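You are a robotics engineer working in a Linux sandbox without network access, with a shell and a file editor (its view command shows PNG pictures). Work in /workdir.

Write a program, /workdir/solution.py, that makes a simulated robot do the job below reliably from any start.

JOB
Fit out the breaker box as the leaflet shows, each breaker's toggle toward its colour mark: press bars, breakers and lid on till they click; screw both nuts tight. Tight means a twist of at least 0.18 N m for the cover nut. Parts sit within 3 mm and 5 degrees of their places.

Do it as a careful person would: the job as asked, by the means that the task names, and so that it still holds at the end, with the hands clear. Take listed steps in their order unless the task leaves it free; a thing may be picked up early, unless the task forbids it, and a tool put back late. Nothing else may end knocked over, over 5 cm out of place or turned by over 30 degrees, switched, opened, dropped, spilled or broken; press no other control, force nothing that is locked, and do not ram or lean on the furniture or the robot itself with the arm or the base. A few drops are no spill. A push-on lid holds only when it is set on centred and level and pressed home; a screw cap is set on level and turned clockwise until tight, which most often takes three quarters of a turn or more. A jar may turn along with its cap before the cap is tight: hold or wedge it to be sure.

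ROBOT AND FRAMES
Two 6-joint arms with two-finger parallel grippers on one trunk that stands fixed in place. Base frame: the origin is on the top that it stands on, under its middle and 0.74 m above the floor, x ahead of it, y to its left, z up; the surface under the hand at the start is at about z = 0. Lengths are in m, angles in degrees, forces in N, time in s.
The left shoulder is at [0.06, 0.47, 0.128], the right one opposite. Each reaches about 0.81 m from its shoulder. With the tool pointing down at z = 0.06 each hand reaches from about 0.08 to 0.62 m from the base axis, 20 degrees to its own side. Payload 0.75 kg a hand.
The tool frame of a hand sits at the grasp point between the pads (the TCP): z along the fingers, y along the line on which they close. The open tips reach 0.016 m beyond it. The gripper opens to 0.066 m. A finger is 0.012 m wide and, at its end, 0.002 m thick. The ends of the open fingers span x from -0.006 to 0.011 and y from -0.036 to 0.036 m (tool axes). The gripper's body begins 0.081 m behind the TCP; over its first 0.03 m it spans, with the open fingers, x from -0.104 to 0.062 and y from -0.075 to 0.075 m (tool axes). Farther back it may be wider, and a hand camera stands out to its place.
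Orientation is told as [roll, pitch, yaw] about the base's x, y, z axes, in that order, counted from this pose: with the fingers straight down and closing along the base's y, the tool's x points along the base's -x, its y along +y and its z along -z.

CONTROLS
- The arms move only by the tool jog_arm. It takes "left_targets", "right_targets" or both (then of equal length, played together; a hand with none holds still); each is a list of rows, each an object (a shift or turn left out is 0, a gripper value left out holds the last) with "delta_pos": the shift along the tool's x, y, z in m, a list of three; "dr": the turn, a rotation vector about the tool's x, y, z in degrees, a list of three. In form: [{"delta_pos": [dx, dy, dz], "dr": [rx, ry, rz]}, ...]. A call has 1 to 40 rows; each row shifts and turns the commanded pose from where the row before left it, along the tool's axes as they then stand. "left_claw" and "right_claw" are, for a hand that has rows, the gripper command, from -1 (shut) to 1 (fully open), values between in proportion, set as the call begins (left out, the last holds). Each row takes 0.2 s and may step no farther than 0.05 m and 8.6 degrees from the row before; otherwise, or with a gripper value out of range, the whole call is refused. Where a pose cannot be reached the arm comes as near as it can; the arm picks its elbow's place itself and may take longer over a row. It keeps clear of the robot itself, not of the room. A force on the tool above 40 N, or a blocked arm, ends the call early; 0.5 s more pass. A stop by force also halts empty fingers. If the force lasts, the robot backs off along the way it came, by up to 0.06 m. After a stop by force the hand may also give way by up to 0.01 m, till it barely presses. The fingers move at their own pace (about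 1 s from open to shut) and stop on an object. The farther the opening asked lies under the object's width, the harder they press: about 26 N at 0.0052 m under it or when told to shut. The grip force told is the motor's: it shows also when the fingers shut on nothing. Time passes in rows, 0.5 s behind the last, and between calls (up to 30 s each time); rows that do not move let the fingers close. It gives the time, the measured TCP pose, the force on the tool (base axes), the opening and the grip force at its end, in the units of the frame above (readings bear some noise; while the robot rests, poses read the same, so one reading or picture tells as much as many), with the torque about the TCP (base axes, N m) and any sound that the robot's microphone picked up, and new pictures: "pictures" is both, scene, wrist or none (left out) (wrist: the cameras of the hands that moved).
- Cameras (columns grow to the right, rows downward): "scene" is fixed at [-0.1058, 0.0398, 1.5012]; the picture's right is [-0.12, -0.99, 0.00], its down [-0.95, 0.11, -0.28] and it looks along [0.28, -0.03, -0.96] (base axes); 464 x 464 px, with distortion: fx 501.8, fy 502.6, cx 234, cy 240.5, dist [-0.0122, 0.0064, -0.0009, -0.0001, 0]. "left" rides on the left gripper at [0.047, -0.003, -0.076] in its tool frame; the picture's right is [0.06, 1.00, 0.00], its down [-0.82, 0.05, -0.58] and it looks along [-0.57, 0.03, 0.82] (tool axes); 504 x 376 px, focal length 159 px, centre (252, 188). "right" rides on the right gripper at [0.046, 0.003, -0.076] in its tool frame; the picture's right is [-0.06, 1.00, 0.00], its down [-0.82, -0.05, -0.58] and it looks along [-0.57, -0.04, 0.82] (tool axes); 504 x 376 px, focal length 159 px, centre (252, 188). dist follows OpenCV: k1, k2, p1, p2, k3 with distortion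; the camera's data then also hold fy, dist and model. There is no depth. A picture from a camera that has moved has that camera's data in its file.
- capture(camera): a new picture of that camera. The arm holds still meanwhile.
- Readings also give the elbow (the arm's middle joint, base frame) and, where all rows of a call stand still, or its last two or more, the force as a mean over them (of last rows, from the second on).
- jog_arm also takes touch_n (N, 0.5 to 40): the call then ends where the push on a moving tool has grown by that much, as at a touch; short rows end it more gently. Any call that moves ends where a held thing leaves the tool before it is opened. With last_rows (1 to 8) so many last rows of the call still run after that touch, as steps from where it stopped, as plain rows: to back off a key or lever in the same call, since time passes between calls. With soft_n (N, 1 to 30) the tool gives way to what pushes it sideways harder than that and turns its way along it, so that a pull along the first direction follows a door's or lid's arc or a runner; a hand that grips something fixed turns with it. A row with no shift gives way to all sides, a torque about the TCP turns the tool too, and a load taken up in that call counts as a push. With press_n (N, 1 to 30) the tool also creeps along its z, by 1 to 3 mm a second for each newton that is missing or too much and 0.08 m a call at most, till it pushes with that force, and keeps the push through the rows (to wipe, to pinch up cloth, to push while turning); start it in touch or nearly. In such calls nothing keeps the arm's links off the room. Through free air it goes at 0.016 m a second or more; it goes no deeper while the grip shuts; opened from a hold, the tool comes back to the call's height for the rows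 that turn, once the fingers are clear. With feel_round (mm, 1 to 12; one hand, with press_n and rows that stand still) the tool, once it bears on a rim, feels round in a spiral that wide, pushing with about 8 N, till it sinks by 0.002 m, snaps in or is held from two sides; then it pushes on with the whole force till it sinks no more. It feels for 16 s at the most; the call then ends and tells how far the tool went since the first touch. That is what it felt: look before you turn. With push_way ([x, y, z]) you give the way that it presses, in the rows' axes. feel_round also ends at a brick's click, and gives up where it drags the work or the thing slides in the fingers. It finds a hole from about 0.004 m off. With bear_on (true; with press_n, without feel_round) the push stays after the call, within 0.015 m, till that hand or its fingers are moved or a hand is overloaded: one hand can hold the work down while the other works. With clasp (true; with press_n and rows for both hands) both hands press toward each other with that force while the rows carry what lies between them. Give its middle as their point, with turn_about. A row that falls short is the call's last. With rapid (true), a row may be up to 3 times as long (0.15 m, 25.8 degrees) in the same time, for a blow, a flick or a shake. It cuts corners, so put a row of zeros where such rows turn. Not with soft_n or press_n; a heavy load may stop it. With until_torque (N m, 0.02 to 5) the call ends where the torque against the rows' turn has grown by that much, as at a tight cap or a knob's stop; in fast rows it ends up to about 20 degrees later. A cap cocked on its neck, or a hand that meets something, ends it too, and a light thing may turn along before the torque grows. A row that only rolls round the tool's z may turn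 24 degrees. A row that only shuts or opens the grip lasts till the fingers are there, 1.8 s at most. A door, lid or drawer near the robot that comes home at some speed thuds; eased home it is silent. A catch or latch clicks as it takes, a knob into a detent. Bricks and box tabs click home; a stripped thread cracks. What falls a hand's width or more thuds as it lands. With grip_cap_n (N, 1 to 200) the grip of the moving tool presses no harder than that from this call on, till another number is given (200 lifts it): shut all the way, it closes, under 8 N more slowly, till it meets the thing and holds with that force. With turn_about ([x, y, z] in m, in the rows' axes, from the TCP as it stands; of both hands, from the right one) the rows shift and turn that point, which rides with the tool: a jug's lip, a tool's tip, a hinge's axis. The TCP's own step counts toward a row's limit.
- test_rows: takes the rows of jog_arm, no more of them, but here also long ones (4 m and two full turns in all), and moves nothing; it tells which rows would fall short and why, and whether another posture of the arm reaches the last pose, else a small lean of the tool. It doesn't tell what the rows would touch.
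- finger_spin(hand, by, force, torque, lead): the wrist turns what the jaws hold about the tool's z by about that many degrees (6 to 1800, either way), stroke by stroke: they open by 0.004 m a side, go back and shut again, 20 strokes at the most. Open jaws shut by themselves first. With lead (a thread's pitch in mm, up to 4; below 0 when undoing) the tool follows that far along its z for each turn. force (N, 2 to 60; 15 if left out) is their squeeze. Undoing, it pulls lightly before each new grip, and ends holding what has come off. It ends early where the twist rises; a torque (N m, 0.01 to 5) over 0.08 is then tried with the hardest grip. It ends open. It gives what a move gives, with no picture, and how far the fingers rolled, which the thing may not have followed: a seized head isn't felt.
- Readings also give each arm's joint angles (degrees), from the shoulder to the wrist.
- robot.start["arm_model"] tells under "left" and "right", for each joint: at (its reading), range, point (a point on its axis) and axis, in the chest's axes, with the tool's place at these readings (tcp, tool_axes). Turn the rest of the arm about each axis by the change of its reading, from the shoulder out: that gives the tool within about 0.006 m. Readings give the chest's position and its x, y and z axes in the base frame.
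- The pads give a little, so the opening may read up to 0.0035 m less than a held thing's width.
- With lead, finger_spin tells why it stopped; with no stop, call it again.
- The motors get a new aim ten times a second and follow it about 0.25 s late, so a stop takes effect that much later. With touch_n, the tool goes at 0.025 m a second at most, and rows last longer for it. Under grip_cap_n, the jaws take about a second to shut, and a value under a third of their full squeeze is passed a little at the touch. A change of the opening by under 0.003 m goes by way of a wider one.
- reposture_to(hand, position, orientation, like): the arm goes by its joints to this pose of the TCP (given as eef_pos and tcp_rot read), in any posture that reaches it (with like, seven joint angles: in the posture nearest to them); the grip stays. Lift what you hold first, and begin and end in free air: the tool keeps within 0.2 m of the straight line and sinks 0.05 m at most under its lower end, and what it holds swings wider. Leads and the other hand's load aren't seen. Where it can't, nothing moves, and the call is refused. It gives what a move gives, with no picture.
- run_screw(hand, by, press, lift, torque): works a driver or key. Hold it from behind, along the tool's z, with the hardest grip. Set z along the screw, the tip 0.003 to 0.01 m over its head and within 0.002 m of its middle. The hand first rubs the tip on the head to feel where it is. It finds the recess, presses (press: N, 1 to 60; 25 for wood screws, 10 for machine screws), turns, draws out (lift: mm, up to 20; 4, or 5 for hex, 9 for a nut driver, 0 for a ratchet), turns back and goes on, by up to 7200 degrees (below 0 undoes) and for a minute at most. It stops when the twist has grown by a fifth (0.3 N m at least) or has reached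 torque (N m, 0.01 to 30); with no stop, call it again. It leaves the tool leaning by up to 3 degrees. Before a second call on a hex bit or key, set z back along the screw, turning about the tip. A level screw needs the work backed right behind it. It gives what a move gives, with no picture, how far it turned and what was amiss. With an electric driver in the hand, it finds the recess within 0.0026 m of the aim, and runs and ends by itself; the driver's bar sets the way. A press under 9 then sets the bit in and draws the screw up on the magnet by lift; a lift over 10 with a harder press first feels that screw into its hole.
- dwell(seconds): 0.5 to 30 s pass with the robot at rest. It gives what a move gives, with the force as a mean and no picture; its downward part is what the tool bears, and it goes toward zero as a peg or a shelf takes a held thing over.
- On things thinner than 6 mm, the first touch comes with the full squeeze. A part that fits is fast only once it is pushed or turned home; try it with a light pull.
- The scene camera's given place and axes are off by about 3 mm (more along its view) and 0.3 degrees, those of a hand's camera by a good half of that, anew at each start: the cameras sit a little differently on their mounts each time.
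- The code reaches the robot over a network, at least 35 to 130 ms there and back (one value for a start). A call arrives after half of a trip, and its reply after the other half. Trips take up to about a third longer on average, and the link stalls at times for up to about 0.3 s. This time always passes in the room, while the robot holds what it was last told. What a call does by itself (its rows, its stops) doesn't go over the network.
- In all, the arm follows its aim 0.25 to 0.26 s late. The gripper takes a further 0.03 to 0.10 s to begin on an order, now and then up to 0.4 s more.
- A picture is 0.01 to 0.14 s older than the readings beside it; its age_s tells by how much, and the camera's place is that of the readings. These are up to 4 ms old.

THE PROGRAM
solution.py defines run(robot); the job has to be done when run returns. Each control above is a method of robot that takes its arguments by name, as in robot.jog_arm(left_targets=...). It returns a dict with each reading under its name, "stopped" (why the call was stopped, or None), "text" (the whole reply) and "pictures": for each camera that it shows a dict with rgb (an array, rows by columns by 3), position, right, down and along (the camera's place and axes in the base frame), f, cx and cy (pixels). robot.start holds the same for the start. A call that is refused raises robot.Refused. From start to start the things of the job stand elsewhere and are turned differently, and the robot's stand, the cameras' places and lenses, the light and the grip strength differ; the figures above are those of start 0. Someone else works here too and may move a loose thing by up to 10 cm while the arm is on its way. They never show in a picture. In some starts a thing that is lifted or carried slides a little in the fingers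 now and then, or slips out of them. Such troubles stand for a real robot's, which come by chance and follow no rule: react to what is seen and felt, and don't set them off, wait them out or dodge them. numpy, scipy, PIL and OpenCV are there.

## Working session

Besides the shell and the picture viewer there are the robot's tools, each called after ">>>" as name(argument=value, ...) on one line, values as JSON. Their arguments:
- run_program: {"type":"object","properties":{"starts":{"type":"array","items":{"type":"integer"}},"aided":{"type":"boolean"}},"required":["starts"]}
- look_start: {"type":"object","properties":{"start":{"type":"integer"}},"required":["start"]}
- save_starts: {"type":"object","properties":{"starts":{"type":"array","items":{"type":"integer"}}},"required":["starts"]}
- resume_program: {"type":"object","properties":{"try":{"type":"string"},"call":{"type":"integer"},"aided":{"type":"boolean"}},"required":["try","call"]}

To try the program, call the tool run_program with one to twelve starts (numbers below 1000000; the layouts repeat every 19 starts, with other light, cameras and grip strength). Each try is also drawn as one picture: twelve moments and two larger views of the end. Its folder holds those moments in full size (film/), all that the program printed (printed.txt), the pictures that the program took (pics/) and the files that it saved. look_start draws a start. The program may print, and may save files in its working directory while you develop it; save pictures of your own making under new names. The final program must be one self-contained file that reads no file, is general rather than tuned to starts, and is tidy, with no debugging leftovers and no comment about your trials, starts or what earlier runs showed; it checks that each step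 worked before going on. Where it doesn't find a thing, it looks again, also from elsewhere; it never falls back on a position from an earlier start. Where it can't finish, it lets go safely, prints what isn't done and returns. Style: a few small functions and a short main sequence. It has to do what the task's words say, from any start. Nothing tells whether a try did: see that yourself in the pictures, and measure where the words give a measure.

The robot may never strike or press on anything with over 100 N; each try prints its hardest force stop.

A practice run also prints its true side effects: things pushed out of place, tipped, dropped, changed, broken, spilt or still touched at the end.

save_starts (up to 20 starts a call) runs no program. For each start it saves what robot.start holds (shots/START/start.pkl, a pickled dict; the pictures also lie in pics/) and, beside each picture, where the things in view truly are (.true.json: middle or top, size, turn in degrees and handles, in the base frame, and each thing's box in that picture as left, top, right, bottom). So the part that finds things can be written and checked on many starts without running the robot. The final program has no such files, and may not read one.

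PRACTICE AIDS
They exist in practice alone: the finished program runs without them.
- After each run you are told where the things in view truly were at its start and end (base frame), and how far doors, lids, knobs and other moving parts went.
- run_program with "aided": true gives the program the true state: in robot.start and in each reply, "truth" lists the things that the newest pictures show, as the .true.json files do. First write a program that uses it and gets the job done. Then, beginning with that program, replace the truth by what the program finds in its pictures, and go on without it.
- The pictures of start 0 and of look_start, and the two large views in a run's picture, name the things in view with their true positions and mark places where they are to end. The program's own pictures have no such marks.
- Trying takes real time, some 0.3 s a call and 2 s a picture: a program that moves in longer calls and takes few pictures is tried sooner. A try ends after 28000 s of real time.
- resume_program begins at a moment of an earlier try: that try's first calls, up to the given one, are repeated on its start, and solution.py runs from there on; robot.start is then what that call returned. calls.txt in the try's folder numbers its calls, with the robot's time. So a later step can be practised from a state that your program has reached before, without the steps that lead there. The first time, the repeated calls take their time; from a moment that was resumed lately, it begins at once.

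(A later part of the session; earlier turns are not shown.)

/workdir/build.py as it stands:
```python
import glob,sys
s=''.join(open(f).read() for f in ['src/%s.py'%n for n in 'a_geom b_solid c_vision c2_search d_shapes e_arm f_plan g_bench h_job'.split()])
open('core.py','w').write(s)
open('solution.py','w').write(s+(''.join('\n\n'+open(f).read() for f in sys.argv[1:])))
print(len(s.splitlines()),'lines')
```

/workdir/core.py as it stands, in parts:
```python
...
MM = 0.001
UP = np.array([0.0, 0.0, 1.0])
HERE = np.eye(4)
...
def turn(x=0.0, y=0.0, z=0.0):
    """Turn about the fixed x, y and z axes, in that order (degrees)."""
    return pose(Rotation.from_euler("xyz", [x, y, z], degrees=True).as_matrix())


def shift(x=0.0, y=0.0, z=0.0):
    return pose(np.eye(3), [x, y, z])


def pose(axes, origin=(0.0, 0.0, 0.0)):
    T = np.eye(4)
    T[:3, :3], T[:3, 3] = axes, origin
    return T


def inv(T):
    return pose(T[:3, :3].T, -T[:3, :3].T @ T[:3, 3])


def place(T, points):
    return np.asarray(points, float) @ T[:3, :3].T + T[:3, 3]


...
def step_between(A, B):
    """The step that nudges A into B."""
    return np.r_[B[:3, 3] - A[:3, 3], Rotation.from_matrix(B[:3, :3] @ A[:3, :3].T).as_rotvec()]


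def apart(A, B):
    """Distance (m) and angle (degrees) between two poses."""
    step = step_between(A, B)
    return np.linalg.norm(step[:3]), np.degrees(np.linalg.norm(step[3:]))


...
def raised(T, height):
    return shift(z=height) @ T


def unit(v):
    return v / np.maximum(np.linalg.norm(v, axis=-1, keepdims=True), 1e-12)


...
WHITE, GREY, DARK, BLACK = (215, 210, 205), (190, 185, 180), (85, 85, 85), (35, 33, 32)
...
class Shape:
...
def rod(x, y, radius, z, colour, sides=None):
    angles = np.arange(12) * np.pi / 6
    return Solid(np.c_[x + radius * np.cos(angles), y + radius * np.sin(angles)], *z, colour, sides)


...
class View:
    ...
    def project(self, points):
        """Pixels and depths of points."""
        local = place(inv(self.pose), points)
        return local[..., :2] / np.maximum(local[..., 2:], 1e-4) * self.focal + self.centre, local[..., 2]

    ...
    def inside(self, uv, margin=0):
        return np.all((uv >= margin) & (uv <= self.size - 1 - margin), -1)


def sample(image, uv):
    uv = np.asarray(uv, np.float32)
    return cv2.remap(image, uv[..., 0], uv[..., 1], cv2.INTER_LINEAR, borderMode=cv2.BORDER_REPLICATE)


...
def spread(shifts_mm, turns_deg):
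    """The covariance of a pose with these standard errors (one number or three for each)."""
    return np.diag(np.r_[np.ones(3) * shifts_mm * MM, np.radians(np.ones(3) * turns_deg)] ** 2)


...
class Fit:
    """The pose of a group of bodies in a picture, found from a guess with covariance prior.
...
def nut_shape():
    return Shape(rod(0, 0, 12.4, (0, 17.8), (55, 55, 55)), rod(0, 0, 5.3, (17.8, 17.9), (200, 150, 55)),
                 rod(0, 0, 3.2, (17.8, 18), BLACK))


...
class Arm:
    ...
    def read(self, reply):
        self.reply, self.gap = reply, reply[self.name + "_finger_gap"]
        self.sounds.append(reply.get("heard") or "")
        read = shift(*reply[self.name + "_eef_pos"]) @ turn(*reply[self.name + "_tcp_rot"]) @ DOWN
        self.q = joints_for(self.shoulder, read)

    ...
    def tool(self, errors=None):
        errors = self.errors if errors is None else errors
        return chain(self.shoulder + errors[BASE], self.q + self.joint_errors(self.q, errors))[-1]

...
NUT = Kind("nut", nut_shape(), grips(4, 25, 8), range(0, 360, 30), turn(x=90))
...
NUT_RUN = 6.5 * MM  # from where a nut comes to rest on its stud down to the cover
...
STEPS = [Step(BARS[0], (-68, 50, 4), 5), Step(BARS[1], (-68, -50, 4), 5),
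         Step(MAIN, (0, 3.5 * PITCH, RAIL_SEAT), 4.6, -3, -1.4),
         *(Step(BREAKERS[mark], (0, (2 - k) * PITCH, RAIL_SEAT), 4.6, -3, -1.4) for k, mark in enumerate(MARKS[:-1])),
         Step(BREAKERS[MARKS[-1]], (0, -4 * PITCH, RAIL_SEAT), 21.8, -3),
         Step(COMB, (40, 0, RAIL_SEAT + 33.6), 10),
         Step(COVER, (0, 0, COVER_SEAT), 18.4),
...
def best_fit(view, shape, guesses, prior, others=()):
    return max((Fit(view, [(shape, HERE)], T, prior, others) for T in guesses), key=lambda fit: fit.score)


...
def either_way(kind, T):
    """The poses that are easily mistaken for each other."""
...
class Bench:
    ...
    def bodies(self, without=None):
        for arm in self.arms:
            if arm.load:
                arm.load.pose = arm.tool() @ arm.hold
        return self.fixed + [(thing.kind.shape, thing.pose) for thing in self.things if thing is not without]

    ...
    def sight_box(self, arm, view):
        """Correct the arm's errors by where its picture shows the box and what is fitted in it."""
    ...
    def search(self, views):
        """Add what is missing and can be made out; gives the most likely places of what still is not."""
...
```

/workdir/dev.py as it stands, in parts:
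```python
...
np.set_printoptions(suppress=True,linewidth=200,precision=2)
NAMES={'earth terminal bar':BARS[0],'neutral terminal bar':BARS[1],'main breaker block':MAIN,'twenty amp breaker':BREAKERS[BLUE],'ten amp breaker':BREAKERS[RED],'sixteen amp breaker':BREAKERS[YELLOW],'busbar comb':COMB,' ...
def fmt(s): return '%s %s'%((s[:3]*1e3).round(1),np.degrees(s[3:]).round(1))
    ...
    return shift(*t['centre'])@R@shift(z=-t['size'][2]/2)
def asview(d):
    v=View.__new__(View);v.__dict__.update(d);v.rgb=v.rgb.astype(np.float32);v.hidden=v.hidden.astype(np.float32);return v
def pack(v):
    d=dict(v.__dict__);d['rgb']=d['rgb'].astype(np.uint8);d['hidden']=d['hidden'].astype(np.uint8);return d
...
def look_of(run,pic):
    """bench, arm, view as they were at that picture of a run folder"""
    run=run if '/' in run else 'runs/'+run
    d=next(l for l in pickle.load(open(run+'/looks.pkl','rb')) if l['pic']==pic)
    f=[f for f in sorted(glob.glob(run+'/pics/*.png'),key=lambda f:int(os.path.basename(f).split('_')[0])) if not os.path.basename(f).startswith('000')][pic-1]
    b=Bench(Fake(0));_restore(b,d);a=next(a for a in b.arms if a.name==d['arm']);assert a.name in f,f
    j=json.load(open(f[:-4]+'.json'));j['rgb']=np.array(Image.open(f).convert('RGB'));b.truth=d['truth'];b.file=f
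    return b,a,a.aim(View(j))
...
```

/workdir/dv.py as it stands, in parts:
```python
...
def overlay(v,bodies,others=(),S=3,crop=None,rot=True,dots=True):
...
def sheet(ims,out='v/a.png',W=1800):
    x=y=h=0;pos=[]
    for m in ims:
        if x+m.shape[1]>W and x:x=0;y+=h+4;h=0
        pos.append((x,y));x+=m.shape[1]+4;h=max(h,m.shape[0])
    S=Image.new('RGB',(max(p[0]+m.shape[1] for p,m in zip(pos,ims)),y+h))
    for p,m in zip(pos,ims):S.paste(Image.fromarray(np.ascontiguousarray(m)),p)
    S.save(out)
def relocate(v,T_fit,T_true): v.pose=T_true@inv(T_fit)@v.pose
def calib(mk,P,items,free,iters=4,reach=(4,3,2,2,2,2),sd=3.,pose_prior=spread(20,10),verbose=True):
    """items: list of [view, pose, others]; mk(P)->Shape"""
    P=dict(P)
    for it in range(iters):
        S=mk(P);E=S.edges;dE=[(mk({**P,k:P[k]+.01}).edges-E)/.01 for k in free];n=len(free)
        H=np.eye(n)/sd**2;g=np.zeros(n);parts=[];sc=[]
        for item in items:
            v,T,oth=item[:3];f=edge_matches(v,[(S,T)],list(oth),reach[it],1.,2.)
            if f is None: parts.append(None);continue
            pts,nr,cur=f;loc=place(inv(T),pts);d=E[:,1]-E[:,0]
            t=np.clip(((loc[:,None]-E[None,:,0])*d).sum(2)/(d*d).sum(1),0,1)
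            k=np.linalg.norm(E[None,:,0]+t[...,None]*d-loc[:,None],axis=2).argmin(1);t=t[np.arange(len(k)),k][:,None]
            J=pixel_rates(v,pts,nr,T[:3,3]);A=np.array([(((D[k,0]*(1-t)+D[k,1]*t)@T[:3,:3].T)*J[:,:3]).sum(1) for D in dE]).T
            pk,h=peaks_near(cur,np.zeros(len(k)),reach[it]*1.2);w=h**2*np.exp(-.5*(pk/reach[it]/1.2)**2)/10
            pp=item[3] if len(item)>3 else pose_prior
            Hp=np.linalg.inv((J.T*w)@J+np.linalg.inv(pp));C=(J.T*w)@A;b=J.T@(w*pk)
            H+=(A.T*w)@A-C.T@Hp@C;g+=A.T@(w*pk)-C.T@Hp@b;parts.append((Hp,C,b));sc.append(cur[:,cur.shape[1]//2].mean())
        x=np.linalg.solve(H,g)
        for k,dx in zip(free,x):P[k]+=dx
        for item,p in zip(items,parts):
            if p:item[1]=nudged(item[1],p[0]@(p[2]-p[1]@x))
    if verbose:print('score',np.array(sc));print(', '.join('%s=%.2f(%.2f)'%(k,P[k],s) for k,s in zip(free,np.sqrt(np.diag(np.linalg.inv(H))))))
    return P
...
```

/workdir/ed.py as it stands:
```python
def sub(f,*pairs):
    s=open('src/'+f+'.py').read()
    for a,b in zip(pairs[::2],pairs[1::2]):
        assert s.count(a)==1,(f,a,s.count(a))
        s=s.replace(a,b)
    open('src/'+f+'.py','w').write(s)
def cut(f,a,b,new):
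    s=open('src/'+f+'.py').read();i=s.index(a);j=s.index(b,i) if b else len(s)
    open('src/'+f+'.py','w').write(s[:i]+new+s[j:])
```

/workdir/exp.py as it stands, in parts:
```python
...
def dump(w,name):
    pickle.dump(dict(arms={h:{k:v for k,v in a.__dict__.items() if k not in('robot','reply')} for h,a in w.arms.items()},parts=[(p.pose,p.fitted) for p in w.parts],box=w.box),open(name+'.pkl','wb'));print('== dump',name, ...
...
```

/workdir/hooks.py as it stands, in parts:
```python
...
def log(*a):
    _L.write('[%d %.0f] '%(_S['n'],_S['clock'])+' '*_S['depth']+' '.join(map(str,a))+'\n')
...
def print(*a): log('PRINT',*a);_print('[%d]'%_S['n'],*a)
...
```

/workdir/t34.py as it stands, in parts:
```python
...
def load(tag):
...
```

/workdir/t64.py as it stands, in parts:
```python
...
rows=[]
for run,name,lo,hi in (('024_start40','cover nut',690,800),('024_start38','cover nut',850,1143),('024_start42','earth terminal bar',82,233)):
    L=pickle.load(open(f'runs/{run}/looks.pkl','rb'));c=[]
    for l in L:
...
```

View /workdir/v/a.png

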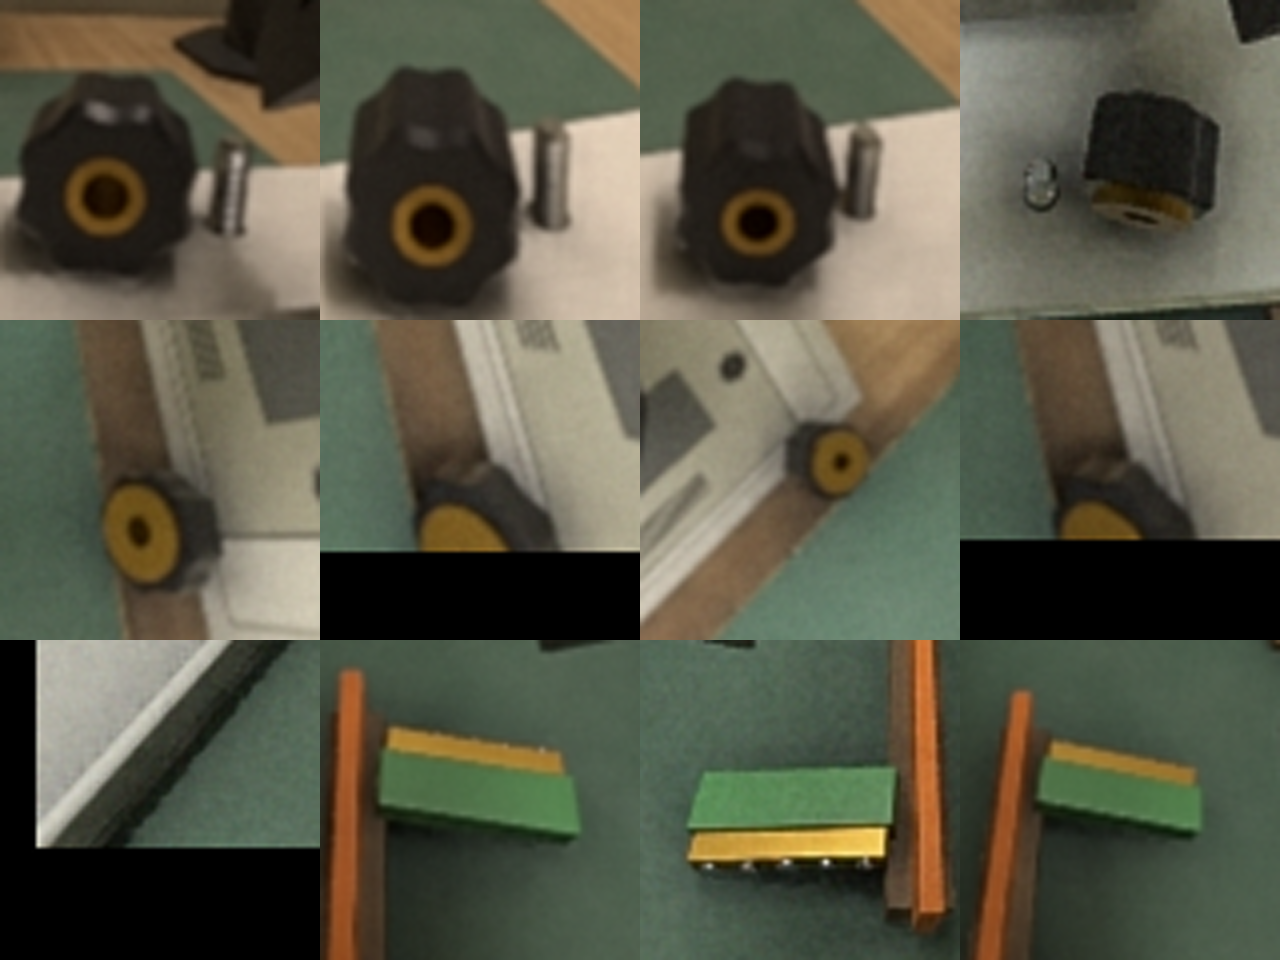

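```bash
cd /workdir; cat > t65.py <<'E'
from dev import *
_s=open('dv.py').read();exec(_s[_s.index('def calib'):_s.index('def asview')])
def mk(P):
    return Shape(rod(0,0,P['R'],(P['z0'],P['z1']),(55,55,55)),rod(0,0,P['r'],(0,P['z0']),(200,150,55)),rod(0,0,P['ring'],(P['z1'],P['z1']+.1),(200,150,55)),
       rod(0,0,P['hole'],(P['z1'],P['z1']+.2),BLACK),rod(0,0,P['h2'],(-.1,0),BLACK))
P=dict(R=12.4,z0=3,z1=18.5,r=9.5,ring=5.3,hole=3.2,h2=2.6)
S=mk(P);items=[];ims=[]
for run in ('024_start40','024_start38','024_start39','023_start22','023_start35'):
    L=pickle.load(open(f'runs/{run}/looks.pkl','rb'));n=0;m=0
    for l in L:
        for t in l['truth']:
            if t['name']=='cover nut':
                d=np.linalg.norm(l['pose'][:3,3]-t['centre']);lying=t['tilt']>20
                if d<(.2 if lying else .15) and (m<14 if lying else n<3) and all(a['load'] is None for a in l['arms']):
                    b,a,v=look_of(run,l['pic']);uv,_=v.project(np.array(t['centre']))
                    if not v.inside(uv,25) or sample(v.hidden,uv[None,None])[0,0]>0: continue
                    oth=[x for x in b.bodies() if x[0] is not NUT.shape]
                    if lying: G=[shift(*t['centre'])@turn(z=y)@turn(x=t['tilt'])@shift(z=-.01) for y in range(0,360,30)]
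                    else: G=[shift(*t['centre'])@shift(z=-.01)]
                    f=best_fit(v,S,G,spread(3,10 if lying else 1),oth);f0=best_fit(v,NUT.shape,G,spread(3,10 if lying else 1),oth)
                    print(run,l['pic'],'d %.2f tilt %d new %.2f old %.2f'%(d,t['tilt'],f.score,f0.score))
                    if f.score>.3: items.append([v,f.pose,oth,spread(10,8 if lying else .7)]);n+=not lying;m+=lying
pickle.dump([[pack(i[0])]+i[1:2]+[None,i[3]] for i in items],open('v/nutitems.pkl','wb'))
P=calib(mk,P,items,['z0','z1','r','ring','hole','h2'],5,sd=1.)
S=mk(P)
sheet([overlay(i[0],[(S,i[1])],i[2],4,'auto') for i in items])
E
python3 t65.py
```

```text
024_start40 41 d 0.14 tilt 0 new 0.43 old 0.43
024_start40 42 d 0.11 tilt 0 new 0.19 old 0.06
024_start40 56 d 0.14 tilt 0 new 0.06 old 0.07
024_start40 57 d 0.11 tilt 0 new 0.28 old 0.22
024_start40 140 d 0.14 tilt 0 new 0.33 old 0.34
024_start40 141 d 0.11 tilt 0 new 0.30 old 0.31
024_start40 145 d 0.12 tilt 0 new 0.51 old 0.54
024_start40 152 d 0.16 tilt 90 new 0.28 old 0.41
024_start40 153 d 0.14 tilt 90 new 0.46 old 0.40
024_start40 154 d 0.18 tilt 90 new 0.66 old 0.65
024_start40 158 d 0.16 tilt 90 new 0.49 old 0.56
024_start40 161 d 0.16 tilt 90 new 0.48 old 0.55
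024_start40 162 d 0.14 tilt 90 new 0.44 old 0.54
024_start40 163 d 0.19 tilt 90 new 0.62 old 0.63
024_start40 167 d 0.16 tilt 90 new 0.42 old 0.53
024_start40 170 d 0.19 tilt 90 new 0.54 old 0.57
024_start40 171 d 0.17 tilt 90 new 0.57 old 0.51
024_start40 178 d 0.16 tilt 90 new 0.26 old 0.38
024_start40 179 d 0.15 tilt 90 new 0.47 old 0.42
024_start40 180 d 0.18 tilt 90 new 0.65 old 0.62
024_start40 181 d 0.19 tilt 90 new 0.58 old 0.61
024_start40 185 d 0.15 tilt 90 new 0.45 old 0.56
024_start40 186 d 0.12 tilt 90 new 0.29 old 0.44
024_start40 189 d 0.16 tilt 90 new 0.45 old 0.47
024_start38 206 d 0.14 tilt 0 new 0.11 old 0.13
024_start38 207 d 0.11 tilt 0 new 0.12 old 0.13
024_start38 214 d 0.14 tilt 0 new 0.15 old 0.17
024_start38 215 d 0.12 tilt 0 new 0.13 old 0.12
024_start38 220 d 0.13 tilt 0 new 0.21 old 0.19
024_start38 221 d 0.14 tilt 0 new 0.22 old 0.51
024_start38 222 d 0.14 tilt 0 new 0.09 old 0.09
024_start38 223 d 0.12 tilt 0 new 0.08 old 0.07
024_start38 256 d 0.14 tilt 0 new 0.10 old 0.18
024_start38 298 d 0.14 tilt 0 new 0.11 old 0.11
024_start38 318 d 0.14 tilt 0 new 0.12 old 0.08
024_start38 349 d 0.20 tilt 140 new 0.34 old 0.24
024_start38 370 d 0.14 tilt 0 new 0.10 old 0.09
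024_start39 123 d 0.15 tilt 0 new 0.11 old 0.11
024_start39 124 d 0.11 tilt 0 new 0.09 old 0.09
024_start39 128 d 0.12 tilt 0 new 0.11 old 0.12
024_start39 129 d 0.13 tilt 0 new 0.19 old 0.16
024_start39 130 d 0.14 tilt 0 new 0.09 old 0.09
024_start39 131 d 0.11 tilt 0 new 0.07 old 0.06
024_start39 135 d 0.12 tilt 0 new 0.18 old 0.18
024_start39 136 d 0.13 tilt 0 new 0.18 old 0.19
024_start39 137 d 0.12 tilt 0 new 0.08 old 0.08
023_start22 102 d 0.14 tilt 0 new 0.12 old 0.12
023_start22 103 d 0.11 tilt 0 new 0.08 old 0.07
023_start22 107 d 0.13 tilt 0 new 0.14 old 0.15
023_start22 108 d 0.14 tilt 0 new 0.29 old 0.27
023_start22 109 d 0.14 tilt 0 new 0.08 old 0.08
023_start22 110 d 0.11 tilt 0 new 0.08 old 0.08
023_start22 114 d 0.13 tilt 0 new 0.13 old 0.12
023_start22 115 d 0.13 tilt 0 new 0.11 old 0.11
023_start35 110 d 0.15 tilt 0 new 0.52 old 0.55
023_start35 110 d 0.14 tilt 0 new 0.15 old 0.11
023_start35 111 d 0.12 tilt 0 new 0.45 old 0.48
023_start35 111 d 0.12 tilt 0 new 0.11 old 0.15
023_start35 115 d 0.13 tilt 0 new 0.53 old 0.54
score [0.45 0.4  0.53 0.47 0.64 0.58 0.47 0.48 0.69 0.46 0.58 0.57 0.46 0.67 0.61 0.44 0.46 0.52 0.51 0.45 0.54]
z0=3.12(0.18), z1=18.73(0.26), r=9.39(0.25), ring=5.41(0.13), hole=3.17(0.16), h2=2.88(0.40)
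```

View /workdir/v/a.png

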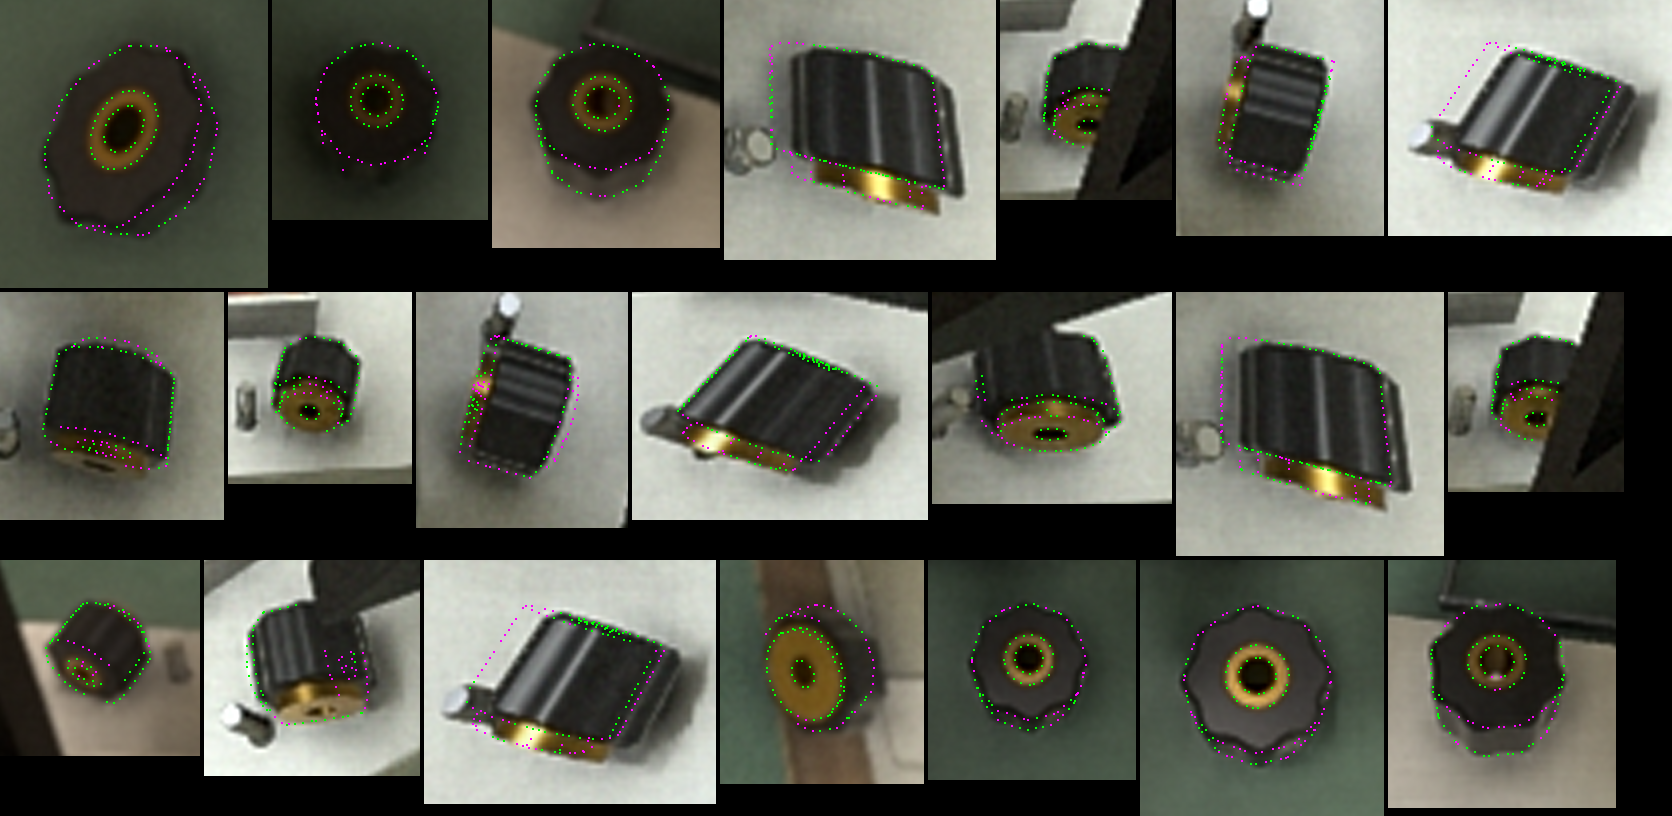

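```bash
cd /workdir; cat > t65.py <<'E'
from dev import *
_s=open('dv.py').read();exec(_s[_s.index('def calib'):_s.index('def asview')])
def mk(P):
    return Shape(rod(0,0,P['R'],(P['z0'],P['z1']),(55,55,55)),rod(0,0,P['r'],(0,P['z0']),(200,150,55)),rod(0,0,P['ring'],(P['z1'],P['z1']+.1),(200,150,55)),
       rod(0,0,P['hole'],(P['z1'],P['z1']+.2),BLACK),rod(0,0,P['h2'],(-.1,0),BLACK))
P=dict(R=12.4,z0=3,z1=18.5,r=9.5,ring=5.3,hole=3.2,h2=2.8)
S=mk(P);items=[];ims=[]
for run in ('024_start40','024_start38','024_start39','023_start22','023_start35'):
    L=pickle.load(open(f'runs/{run}/looks.pkl','rb'));n=0;m=0
    for l in L:
        for t in l['truth']:
            if t['name']=='cover nut':
                d=np.linalg.norm(l['pose'][:3,3]-t['centre']);lying=t['tilt']>20
                if d<(.2 if lying else .15) and (m<10 if lying else n<3) and all(a['load'] is None for a in l['arms']):
                    b,a,v=look_of(run,l['pic']);uv,_=v.project(np.array(t['centre']))
                    if not v.inside(uv,25) or sample(v.hidden,uv[None,None])[0,0]>0: continue
                    oth=[x for x in b.bodies() if x[0] is not NUT.shape]
                    th=min((x for x in b.things if x.kind is NUT),key=lambda x:np.linalg.norm(x.pose[:3,3]-t['centre']),default=None)
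                    if th is None or np.linalg.norm(th.pose[:3,3]-t['centre'])>.03: continue
                    c=place(th.pose,[0,0,.009])
                    if lying: G=[shift(*c)@turn(z=y)@turn(x=t['tilt'])@shift(z=-.009) for y in range(0,360,30)]
                    else: G=[th.pose]
                    R=[]
                    for s in (S,NUT.shape):
                        f=best_fit(v,s,G,spread((4,4,1),(8,8,10) if lying else 1),oth);f=Fit(v,[(s,HERE)],f.pose,spread(2,5 if lying else 1),oth);R.append(f)
                    f,f0=R
                    print(run,l['pic'],'d %.2f tilt %d new %.2f old %.2f'%(d,t['tilt'],f.score,f0.score),fmt(step_between(f0.pose,f.pose)), [round(best_fit(v,s,either_way(NUT,r.pose)[1:],spread(1,1),oth).score,2) for s,r in zip((S,NUT.shape),R)] if t['tilt']==90 else '')
                    if f.score>.3: items.append([v,f.pose,oth,spread(10,8 if lying else .7)]);n+=not lying;m+=lying
P=calib(mk,P,items,['R','z0','z1','r','ring','hole','h2'],5,sd=.5)
S=mk(P)
sheet([overlay(i[0],[(S,i[1])],i[2],4,'auto') for i in items])
E
python3 t65.py
```

```text
024_start40 41 d 0.14 tilt 0 new 0.43 old 0.44 [-0.1 -0.1 -0.4] [ 0.   0.  -0.1] 
024_start40 42 d 0.11 tilt 0 new 0.40 old 0.41 [-0.3 -0.2 -0.2] [-0.1  0.3 -0.1] 
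024_start40 56 d 0.14 tilt 0 new 0.42 old 0.42 [-0.2 -0.1 -0.2] [-0.1  0.3  0.1] 
024_start40 185 d 0.15 tilt 90 new 0.49 old 0.58 [-17.8   6.5  -0. ] [-12.4   6.1 177.6] [np.float32(0.38), np.float32(0.37)]
024_start40 186 d 0.12 tilt 90 new 0.29 old 0.35 [-15.3  -3.3  -1. ] [   2.3   26.4 -139.8] [np.float32(0.21), np.float32(0.33)]
024_start40 189 d 0.16 tilt 90 new 0.61 old 0.66 [-0.3 -0.6 -0.1] [-0.4 -0.5  0.3] [np.float32(0.29), np.float32(0.4)]
024_start40 190 d 0.13 tilt 90 new 0.43 old 0.53 [-8.8 -7.4 -1.1] [ -1.9   0.1 -93. ] [np.float32(0.38), np.float32(0.39)]
024_start40 191 d 0.19 tilt 90 new 0.55 old 0.51 [ 1.3  1.  -1.9] [ 4.6 -8.7  3.9] [np.float32(0.48), np.float32(0.46)]
024_start40 195 d 0.14 tilt 90 new 0.55 old 0.59 [  3.2 -10.8  -0.2] [ 1.8 -4.1 90.3] [np.float32(0.37), np.float32(0.56)]
024_start40 196 d 0.14 tilt 90 new 0.62 old 0.66 [ -6.1 -19.7   1.7] [ -3.6  -7.2 179.6] [np.float32(0.54), np.float32(0.58)]
024_start40 197 d 0.13 tilt 90 new 0.72 old 0.75 [ -5.4 -17.5   0.4] [ -10.     6.8 -179.5] [np.float32(0.43), np.float32(0.72)]
024_start40 198 d 0.14 tilt 90 new 0.55 old 0.71 [-0.9 -2.7  2.3] [-3.4  1.9 -0.6] [np.float32(0.53), np.float32(0.52)]
024_start40 199 d 0.13 tilt 90 new 0.74 old 0.76 [ -5.4 -17.5  -0.2] [ 13.2  -8.3 179.3] [np.float32(0.4), np.float32(0.74)]
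024_start40 202 d 0.19 tilt 90 new 0.62 old 0.64 [-0.4 -0.4 -0.3] [0.1 0.1 0.8] [np.float32(0.37), np.float32(0.38)]
024_start38 206 d 0.14 tilt 0 new 0.56 old 0.55 [ 0.3 -0.1 -0.3] [-0.1 -0.1  0. ] 
024_start38 207 d 0.11 tilt 0 new 0.54 old 0.56 [ 1.1 -0.1  0.5] [ 0.2 -0.1  0.2] 
024_start38 214 d 0.14 tilt 0 new 0.59 old 0.59 [ 0.7 -0.5  0.3] [-0.1 -0.5  0.1] 
024_start39 123 d 0.15 tilt 0 new 0.44 old 0.45 [ 0.  -0.1 -0.1] [ 0.1  0.  -0. ] 
024_start39 124 d 0.11 tilt 0 new 0.38 old 0.42 [ 0.1 -0.4  0.1] [-0.2 -0.2  0. ] 
024_start39 128 d 0.12 tilt 0 new 0.53 old 0.54 [ 0.  -0.3 -0.3] [-0.3  0.2 -0. ] 
023_start22 102 d 0.14 tilt 0 new 0.51 old 0.50 [-0.2  0.4  0.1] [0.3 0.3 0. ] 
023_start22 103 d 0.11 tilt 0 new 0.44 old 0.45 [-0.1  0.3 -0.3] [ 0.1 -0.1 -0. ] 
023_start22 107 d 0.13 tilt 0 new 0.56 old 0.58 [ 0.2 -0.3 -0.1] [-0.2 -0.1 -0.2] 
023_start35 110 d 0.15 tilt 0 new 0.52 old 0.52 [-0.  -0.  -0.2] [ 0.   0.1 -0.1] 
023_start35 110 d 0.14 tilt 0 new 0.32 old 0.32 [ 0.   0.  -0.2] [-0.   0.1  0. ] 
023_start35 111 d 0.12 tilt 0 new 0.46 old 0.46 [-0.  -0.2 -0. ] [-0.1  0.   0.1] 
score [0.46 0.42 0.45 0.48 0.64 0.45 0.66 0.58 0.71 0.73 0.7  0.76 0.62 0.57 0.6  0.6  0.44 0.38 0.55 0.51 0.47 0.59 0.5  0.3  0.45]
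R=12.11(0.15), z0=3.23(0.19), z1=19.07(0.27), r=8.92(0.25), ring=5.32(0.10), hole=3.11(0.10), h2=2.85(0.47)
```

View /workdir/v/a.png

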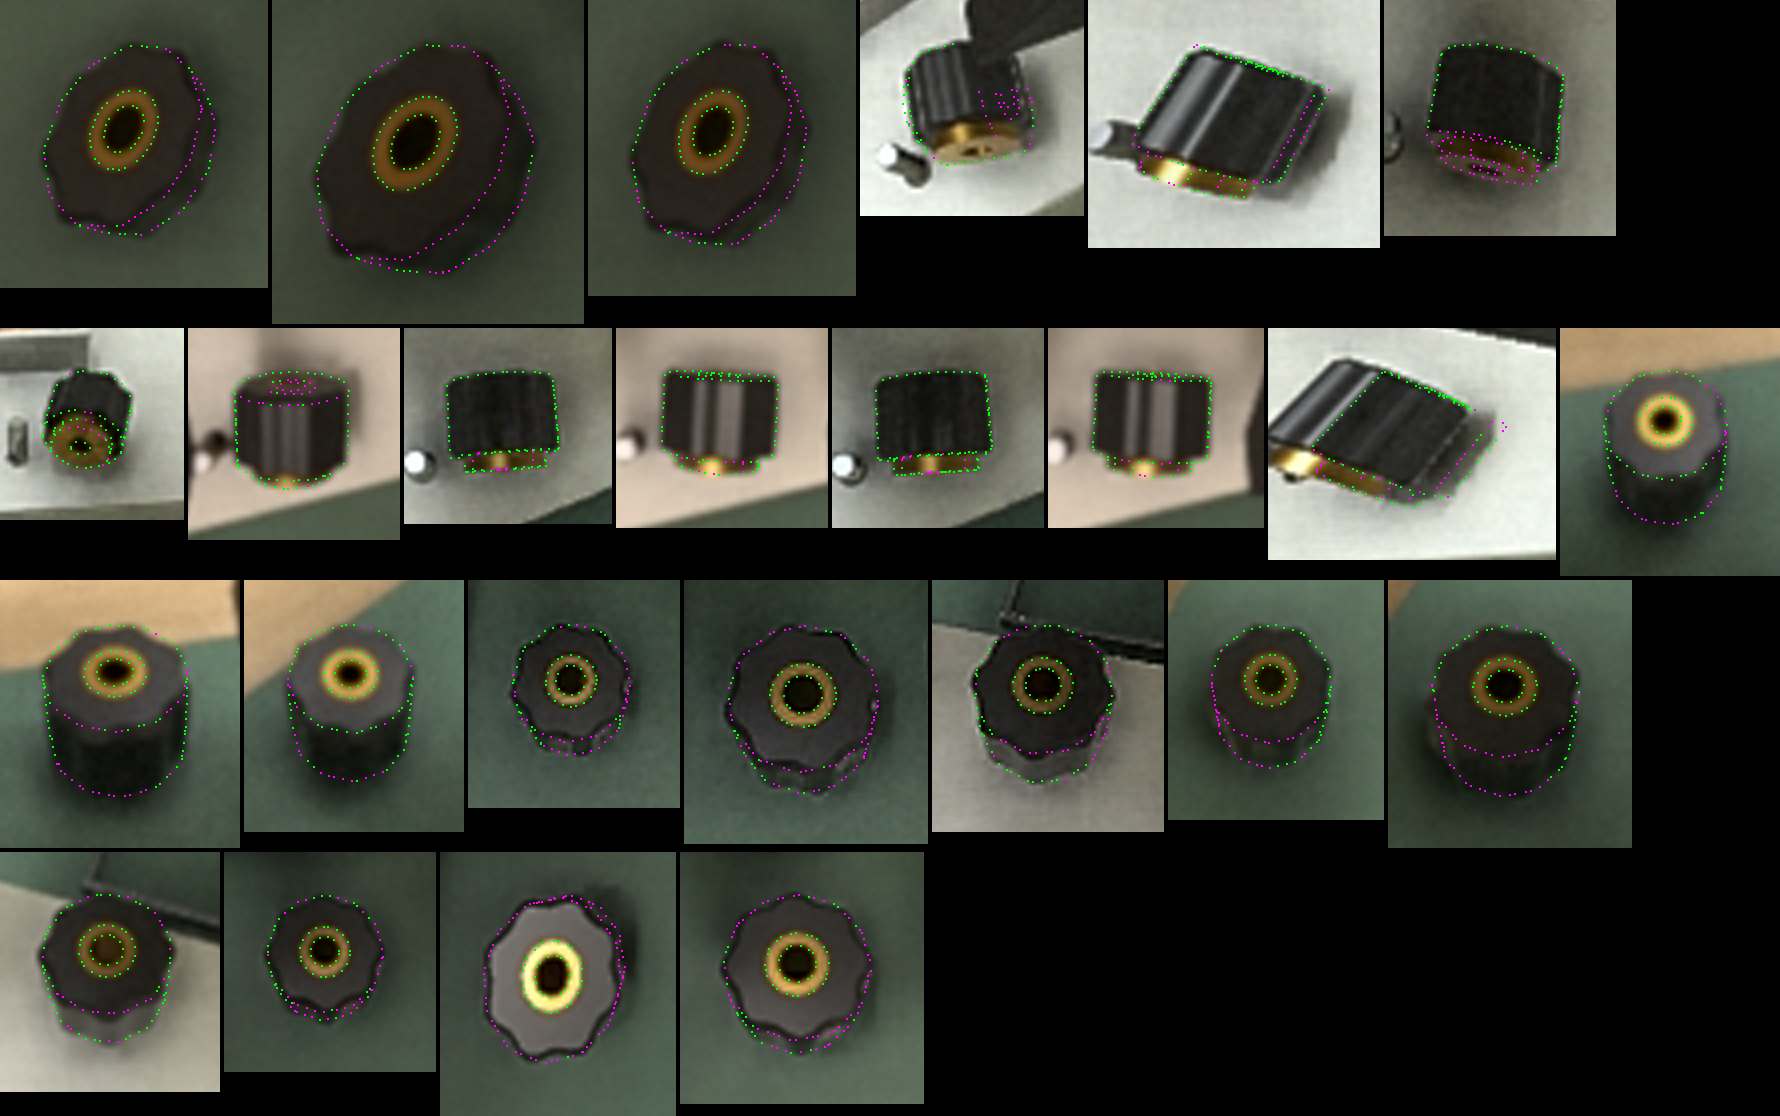

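```bash
cd /workdir; cp -r src old/src_024; python3 - <<'E'
exec(open('ed.py').read())
sub('d_shapes','''    return Shape(rod(0, 0, 12.4, (0, 17.8), (55, 55, 55)), rod(0, 0, 5.3, (17.8, 17.9), (200, 150, 55)),
                 rod(0, 0, 3.2, (17.8, 18), BLACK))''','''    brass = (200, 150, 55)
    return Shape(rod(0, 0, 12.3, (3.2, 19), (55, 55, 55)), rod(0, 0, 5.3, (19, 19.1), brass), rod(0, 0, 3.1, (19, 19.2), BLACK),
                 rod(0, 0, 9, (0.1, 3.2), brass), rod(0, 0, 2.8, (0, 0.1), BLACK))''')
E
python3 build.py hooks.py; cat > t66.py <<'E'
from dev import *
import re
OLD=Shape(rod(0, 0, 12.4, (0, 17.8), (55, 55, 55)), rod(0, 0, 5.3, (17.8, 17.9), (200, 150, 55)),rod(0, 0, 3.2, (17.8, 18), BLACK))
for run in sys.argv[1:]:
    pic=0;step=0
    for l in open(f'runs/{run}/log.txt'):
        m=re.search(r'look pic (\d+)',l)
        if m: pic=int(m.group(1))
        m=re.search(r'STEP (\d+)',l)
        if m: step=int(m.group(1))
        if step in (12,13) and re.search('< look_at_seat|refit cover|refit nut|< check_hold',l):
            b,a,v=look_of(run,pic);out=[]
            if 'look_at' in l:
                b.sight_box(a,v);T=b.box@STEPS[step].seat;T=raised(T,-NUT_RUN/2);prior=spread((2,2,2+NUT_RUN/4/MM),1.5)
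                th=min((t for t in b.things if t.kind is NUT),key=lambda t:apart(t.pose,T)[0]);tag='seat'
            elif 'refit' in l:
                th=min((t for t in b.things if t.kind is NUT),key=lambda t:apart(t.pose,a.tool())[0]);T=th.pose;prior=spread(3,3);tag='refit'
            else:
                b.bodies();th=a.load;T=th.pose;ax=np.kron(np.eye(2),a.tool()[:3,:3]);prior=ax@spread((2.5,.6,2.5),(.6,3,.6))@ax.T;tag='hold'
            for s in (OLD,NUT.shape):
                f=best_fit(v,s,[T],prior,b.bodies(th));out.append('%.2f %s'%(f.score,fmt(step_between(T,f.pose)).split(']')[0]+']')+' z %.1f'%(f.pose[2,3]*1e3))
            print(run,step,pic,tag,' || '.join(out))
E
python3 t66.py 023_start22 023_start35 023_start26 023_start53
```

```text
1584 lines
023_start22 12 102 refit 0.51 [-0.6  1.5 -0.9] z 8.7 || 0.51 [-0.9  2.2 -0.6] z 9.0
023_start22 12 103 refit 0.46 [ 0.3 -0.1 -0.3] z 8.8 || 0.45 [-0.1  0.6 -0.3] z 8.9
023_start22 12 104 hold 0.55 [ 0.4 -0.5 -0.9] z 54.3 || 0.54 [ 0.1  0.3 -0.9] z 54.3
023_start22 12 105 hold 0.55 [0.1 0.  0.9] z 116.0 || 0.54 [0.  1.  0.8] z 115.9
023_start22 12 106 hold 0.53 [ 0.1 -0.4 -0.5] z 104.0 || 0.53 [0.1 1.2 0. ] z 104.5
023_start22 12 107 seat 0.59 [-0.5  2.   1.3] z 84.6 || 0.57 [-0.3  1.5  1.1] z 84.5
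023_start22 12 108 seat 0.60 [-0.2  1.2 -1.9] z 81.4 || 0.60 [ 0.1  0.5 -1.7] z 81.7
023_start22 13 109 refit 0.46 [-0.9 -1.   0.1] z 9.7 || 0.45 [-1.  -0.7  0.1] z 9.7
023_start22 13 110 refit 0.44 [ 0.1 -0.1  0.3] z 9.8 || 0.43 [0.3 0.4 0.3] z 9.8
023_start22 13 111 hold 0.47 [0.2 0.2 0.5] z 56.8 || 0.45 [0.2 0.8 0.3] z 56.6
023_start22 13 112 hold 0.43 [-0.2  0.1 -0.6] z 116.9 || 0.44 [-0.1 -0.9 -0.4] z 117.2
023_start22 13 113 hold 0.45 [ 0.3 -0.1 -1.2] z 101.9 || 0.46 [ 0.3 -1.  -1. ] z 102.0
023_start22 13 114 seat 0.57 [-1.  -0.6  1.1] z 84.5 || 0.57 [-0.5 -0.4  1. ] z 84.4
023_start22 13 115 seat 0.56 [-0.2 -0.8 -2.6] z 80.7 || 0.55 [ 0.3 -0.6 -2.9] z 80.5
023_start35 12 110 refit 0.52 [ 0.3  2.5 -0.1] z 9.7 || 0.53 [0.4 2.  0.3] z 10.0
023_start35 12 110 refit 0.52 [ 0.3  2.5 -0.1] z 9.7 || 0.53 [0.4 2.  0.3] z 10.0
023_start35 12 111 refit 0.45 [ 0.2 -0.3 -0.1] z 9.1 || 0.46 [ 0.2 -0.7 -0. ] z 9.2
023_start35 12 112 hold 0.51 [ 0.4 -0.3  0.2] z 55.2 || 0.50 [ 0.4 -0.7 -0.1] z 54.8
023_start35 12 113 hold 0.31 [-0.1  0.1 -1.2] z 115.1 || 0.30 [ 0.4  0.4 -1.5] z 114.8
023_start35 12 114 hold 0.27 [-0.   0.2 -1.5] z 102.7 || 0.27 [ 0.3  0.4 -1.8] z 102.3
023_start35 12 115 seat 0.55 [0.6 0.8 3.8] z 87.1 || 0.53 [0.7 0.3 3.5] z 86.9
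023_start35 12 116 seat 0.61 [ 0.   1.7 -3.7] z 79.6 || 0.60 [ 0.2  0.8 -3.3] z 80.1
023_start35 13 117 refit 0.49 [-1.3  0.4  0.3] z 10.2 || 0.45 [-0.7  1.3 -0.1] z 9.8
023_start35 13 118 refit 0.48 [ 0.3 -0.2  0.1] z 10.3 || 0.41 [ 1.   1.  -0.5] z 9.6
023_start35 13 119 hold 0.49 [-1.7 -2.6 -0.1] z 56.9 || 0.52 [ 0.4  1.4 -0.4] z 56.7
023_start35 13 120 hold 0.53 [ 0.5 -1.4 -0.5] z 115.3 || 0.51 [-2.5  4.1 -0.5] z 115.3
023_start35 13 121 hold 0.54 [ 0.5 -0.9 -0.2] z 103.7 || 0.49 [-2.7  4.9 -0.1] z 103.7
023_start35 13 122 seat 0.62 [-1.4 -0.1  0.7] z 84.0 || 0.59 [-1.  -0.   0.6] z 84.0
023_start35 13 123 seat 0.56 [-0.5 -0.3 -3.4] z 79.9 || 0.54 [ 0.2 -0.1 -3. ] z 80.3
023_start26 12 112 refit 0.37 [-0.8  4.9 -0.6] z 9.1 || 0.36 [-1.1  5.3 -0.6] z 9.1
023_start26 12 113 refit 0.39 [0.8 0.3 1.1] z 10.8 || 0.37 [-0.1  1.2  1.3] z 11.0
023_start26 12 114 hold 0.50 [ 0.3 -0.6  0.2] z 57.7 || 0.50 [-0.7  1.3  0.7] z 58.1
023_start26 12 115 hold 0.51 [ 0.1  0.1 -0.2] z 118.0 || 0.50 [-0.9 -1.5  0.1] z 118.2
023_start26 12 116 hold 0.49 [-0.4 -0.4  0.3] z 103.9 || 0.48 [-1.3 -2.2  0.6] z 104.2
023_start26 12 117 seat 0.51 [-0.1  1.1  3. ] z 86.4 || 0.51 [0.  0.4 3.1] z 86.4
023_start26 12 118 seat 0.58 [-0.3  1.3 -3.4] z 80.0 || 0.55 [-0.2  0.7 -3.4] z 80.0
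023_start26 13 119 refit 0.61 [ 1.2  0.5 -2.8] z 0.6 || 0.59 [ 1.4  0.7 -2.8] z 0.6
023_start26 13 120 refit 0.50 [-0.2  0.2 -1. ] z -1.5 || 0.48 [-0.3  0.3 -1.6] z -2.0
023_start26 13 121 hold 0.37 [ 0.3  0.7 -0.1] z 41.1 || 0.37 [ 0.5  1.1 -0.9] z 40.2
023_start26 13 122 hold 0.39 [-0.1  0.2 -0.7] z 117.4 || 0.38 [-0.   0.9 -0.9] z 117.2
023_start26 13 123 hold 0.46 [-0.2  0.   0.4] z 102.9 || 0.46 [-0.2  0.3 -0.3] z 102.2
023_start26 13 124 seat 0.59 [-0.3 -0.5  2.6] z 85.9 || 0.57 [-0.1 -0.4  2.1] z 85.5
023_start26 13 125 seat 0.55 [-0.1 -0.5 -2.5] z 80.9 || 0.55 [ 0.6 -0.1 -2.1] z 81.2
023_start53 12 122 refit 0.01 [0. 0. 0.] z 9.8 || 0.01 [ 0. -0.  0.] z 9.8
023_start53 12 129 refit 0.45 [-1.3  1.3 -0.5] z 9.2 || 0.45 [-1.6  2.2 -0.2] z 9.4
023_start53 12 130 refit 0.44 [-0.2 -0.  -0.3] z 9.3 || 0.43 [-0.7  0.8 -0.2] z 9.4
023_start53 12 131 hold 0.49 [ 0.5 -1.1 -0.6] z 56.5 || 0.47 [-0.2  0.4 -0.1] z 57.0
023_start53 12 132 hold 0.49 [-0.   0.  -0.6] z 112.3 || 0.45 [-0.9  1.4 -0.2] z 112.7
023_start53 12 133 hold 0.51 [ 0.  -0.1 -0.5] z 102.3 || 0.50 [-0.8  1.3  0. ] z 102.7
023_start53 12 134 seat 0.53 [0.  1.7 2.1] z 85.4 || 0.51 [0.2 1.1 2.1] z 85.5
023_start53 12 135 seat 0.56 [ 0.3  0.8 -0.6] z 82.7 || 0.56 [ 0.6  0.1 -0.4] z 82.9
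023_start53 13 136 refit 0.32 [-1.3  1.5  0.2] z 9.4 || 0.31 [-1.3  1.1  0.1] z 9.4
023_start53 13 137 refit 0.31 [-0.7 -0.1  0.1] z 9.2 || 0.32 [-0.8 -0.7  0.1] z 9.2
023_start53 13 138 hold 0.45 [-0.   0.2  0. ] z 55.4 || 0.44 [-0.1 -0.8 -0.3] z 55.1
023_start53 13 139 hold 0.47 [ 0.2 -0.3 -1.2] z 118.2 || 0.44 [-0.6  1.1 -0.8] z 118.6
023_start53 13 140 hold 0.49 [ 0.1 -0.6 -1.3] z 101.7 || 0.47 [-0.7  0.8 -0.8] z 102.1
023_start53 13 141 seat 0.51 [ 0.2 -0.2  2.9] z 86.3 || 0.50 [0.7 0.3 3.1] z 86.5
023_start53 13 142 seat 0.58 [ 0.  -0.2 -2.9] z 80.5 || 0.57 [ 0.5  0.  -2.8] z 80.5
```

```bash
cd /workdir; cat > t67.py <<'E'
from dev import *
import re
from multiprocessing import Pool
OLD=Shape(rod(0, 0, 12.4, (0, 17.8), (55, 55, 55)), rod(0, 0, 5.3, (17.8, 17.9), (200, 150, 55)),rod(0, 0, 3.2, (17.8, 18), BLACK))
def mk(R,z0,z1):
    brass=(200,150,55)
    return Shape(rod(0, 0, R, (z0, z1), (55, 55, 55)), rod(0, 0, 5.3, (z1, z1+.1), brass), rod(0, 0, 3.1, (z1, z1+.2), BLACK),rod(0, 0, 9, (0.1, z0), brass), rod(0, 0, 2.8, (0, 0.1), BLACK))
MODELS=[OLD,mk(12.3,3.2,19),mk(12.4,3.2,18.4),mk(12.4,3.2,17.8),mk(12.6,3.2,19)]
def one(run):
    pic=0;step=0;aim=False;res=[];last=[None]*len(MODELS)
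    for l in open(f'{run}/log.txt'):
        m=re.search(r'look pic (\d+)',l)
        if m: pic=int(m.group(1));aim=False
        m=re.search(r'STEP (\d+)',l)
        if m: step=int(m.group(1))
        if 'sight True' in l: aim=True
        if step in (12,13) and re.search('< check_hold|< look_at_seat',l) and aim:
            b,a,v=look_of(run,pic);b.sight_box(a,v);b.bodies();out=[];held='hold' in l
            bx=[t for t in b.truth if t['name'] in('breaker box back',)];nu=[t for t in b.truth if t['name']=='cover nut']
            if not bx or not nu: continue
            F=b.box@inv(shift(*bx[0]['centre'][:2],.009)@turn(z=bx[0]['yaw']+90))
            if held: th=a.load;T=th.pose;ax=np.kron(np.eye(2),a.tool()[:3,:3]);prior=ax@spread((2.5,.6,2.5),(.6,3,.6))@ax.T
            else: T=raised(b.box@STEPS[step].seat,-NUT_RUN/2);prior=spread((2,2,2+NUT_RUN/4/MM),1.5);th=min((t for t in b.things if t.kind is NUT),key=lambda t:apart(t.pose,T)[0])
            c=min((place(F,t['centre']) for t in nu),key=lambda c:np.linalg.norm(c-T[:3,3]))
            for s in MODELS:
                f=best_fit(v,s,[T],prior,b.bodies(th));e=(place(f.pose,[0,0,.01])-c)*1e3;ax=a.tool()[:3,:3]
                h=unit(ax[:,0]*[1,1,0]);out.append([e@h,e@np.cross(UP,h),e[2],f.score])
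            res.append((run,pic,held,np.array(out)))
    return res
runs=[r for r in sorted(glob.glob('runs/02[1-4]_*')) if os.path.exists(r+'/looks.pkl')]
with Pool(4) as p: R=sum(p.map(one,runs),[])
pickle.dump(R,open('v/nut.pkl','wb'))
for held in (True,False):
    A=np.array([r[3] for r in R if r[2]==held]);print('held',held,len(A))
    for k in range(len(MODELS)): print(k,'median',np.median(A[:,k],0),'mad',1.48*np.median(np.abs(A[:,k]-np.median(A[:,k],0)),0),'sd',A[:,k].std(0))
E
nproc; time python3 t67.py
```

```text
2
held True 66
0 median [-1.31 -0.   -0.1   0.49] mad [0.82 0.54 0.97 0.07] sd [1.34 0.67 1.06 0.08]
1 median [-0.25  0.02 -0.18  0.48] mad [0.87 0.52 0.7  0.08] sd [0.91 0.66 0.94 0.08]
2 median [-0.34  0.02  0.27  0.45] mad [0.7  0.53 0.83 0.09] sd [0.99 0.66 1.01 0.08]
3 median [-0.27  0.01  0.92  0.45] mad [0.77 0.58 0.84 0.09] sd [1.06 0.67 1.11 0.08]
4 median [-0.58  0.01 -0.82  0.46] mad [0.72 0.58 0.89 0.08] sd [0.92 0.67 1.07 0.08]
held False 61
0 median [-0.8  -0.09  0.34  0.56] mad [0.65 0.55 1.13 0.04] sd [0.67 0.57 1.15 0.04]
1 median [-0.19 -0.08  0.46  0.55] mad [0.67 0.61 1.27 0.04] sd [0.64 0.6  1.14 0.04]
2 median [-0.42 -0.08  0.58  0.55] mad [0.62 0.54 1.08 0.03] sd [0.65 0.59 1.2  0.04]
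3 median [-0.43 -0.07  1.09  0.54] mad [0.66 0.5  1.24 0.04] sd [0.64 0.58 1.25 0.04]
4 median [-0.8  -0.07 -0.74  0.54] mad [0.51 0.53 1.07 0.03] sd [0.59 0.59 0.99 0.04]
real	1m22.956s
user	2m27.310s
sys	0m2.190s
```

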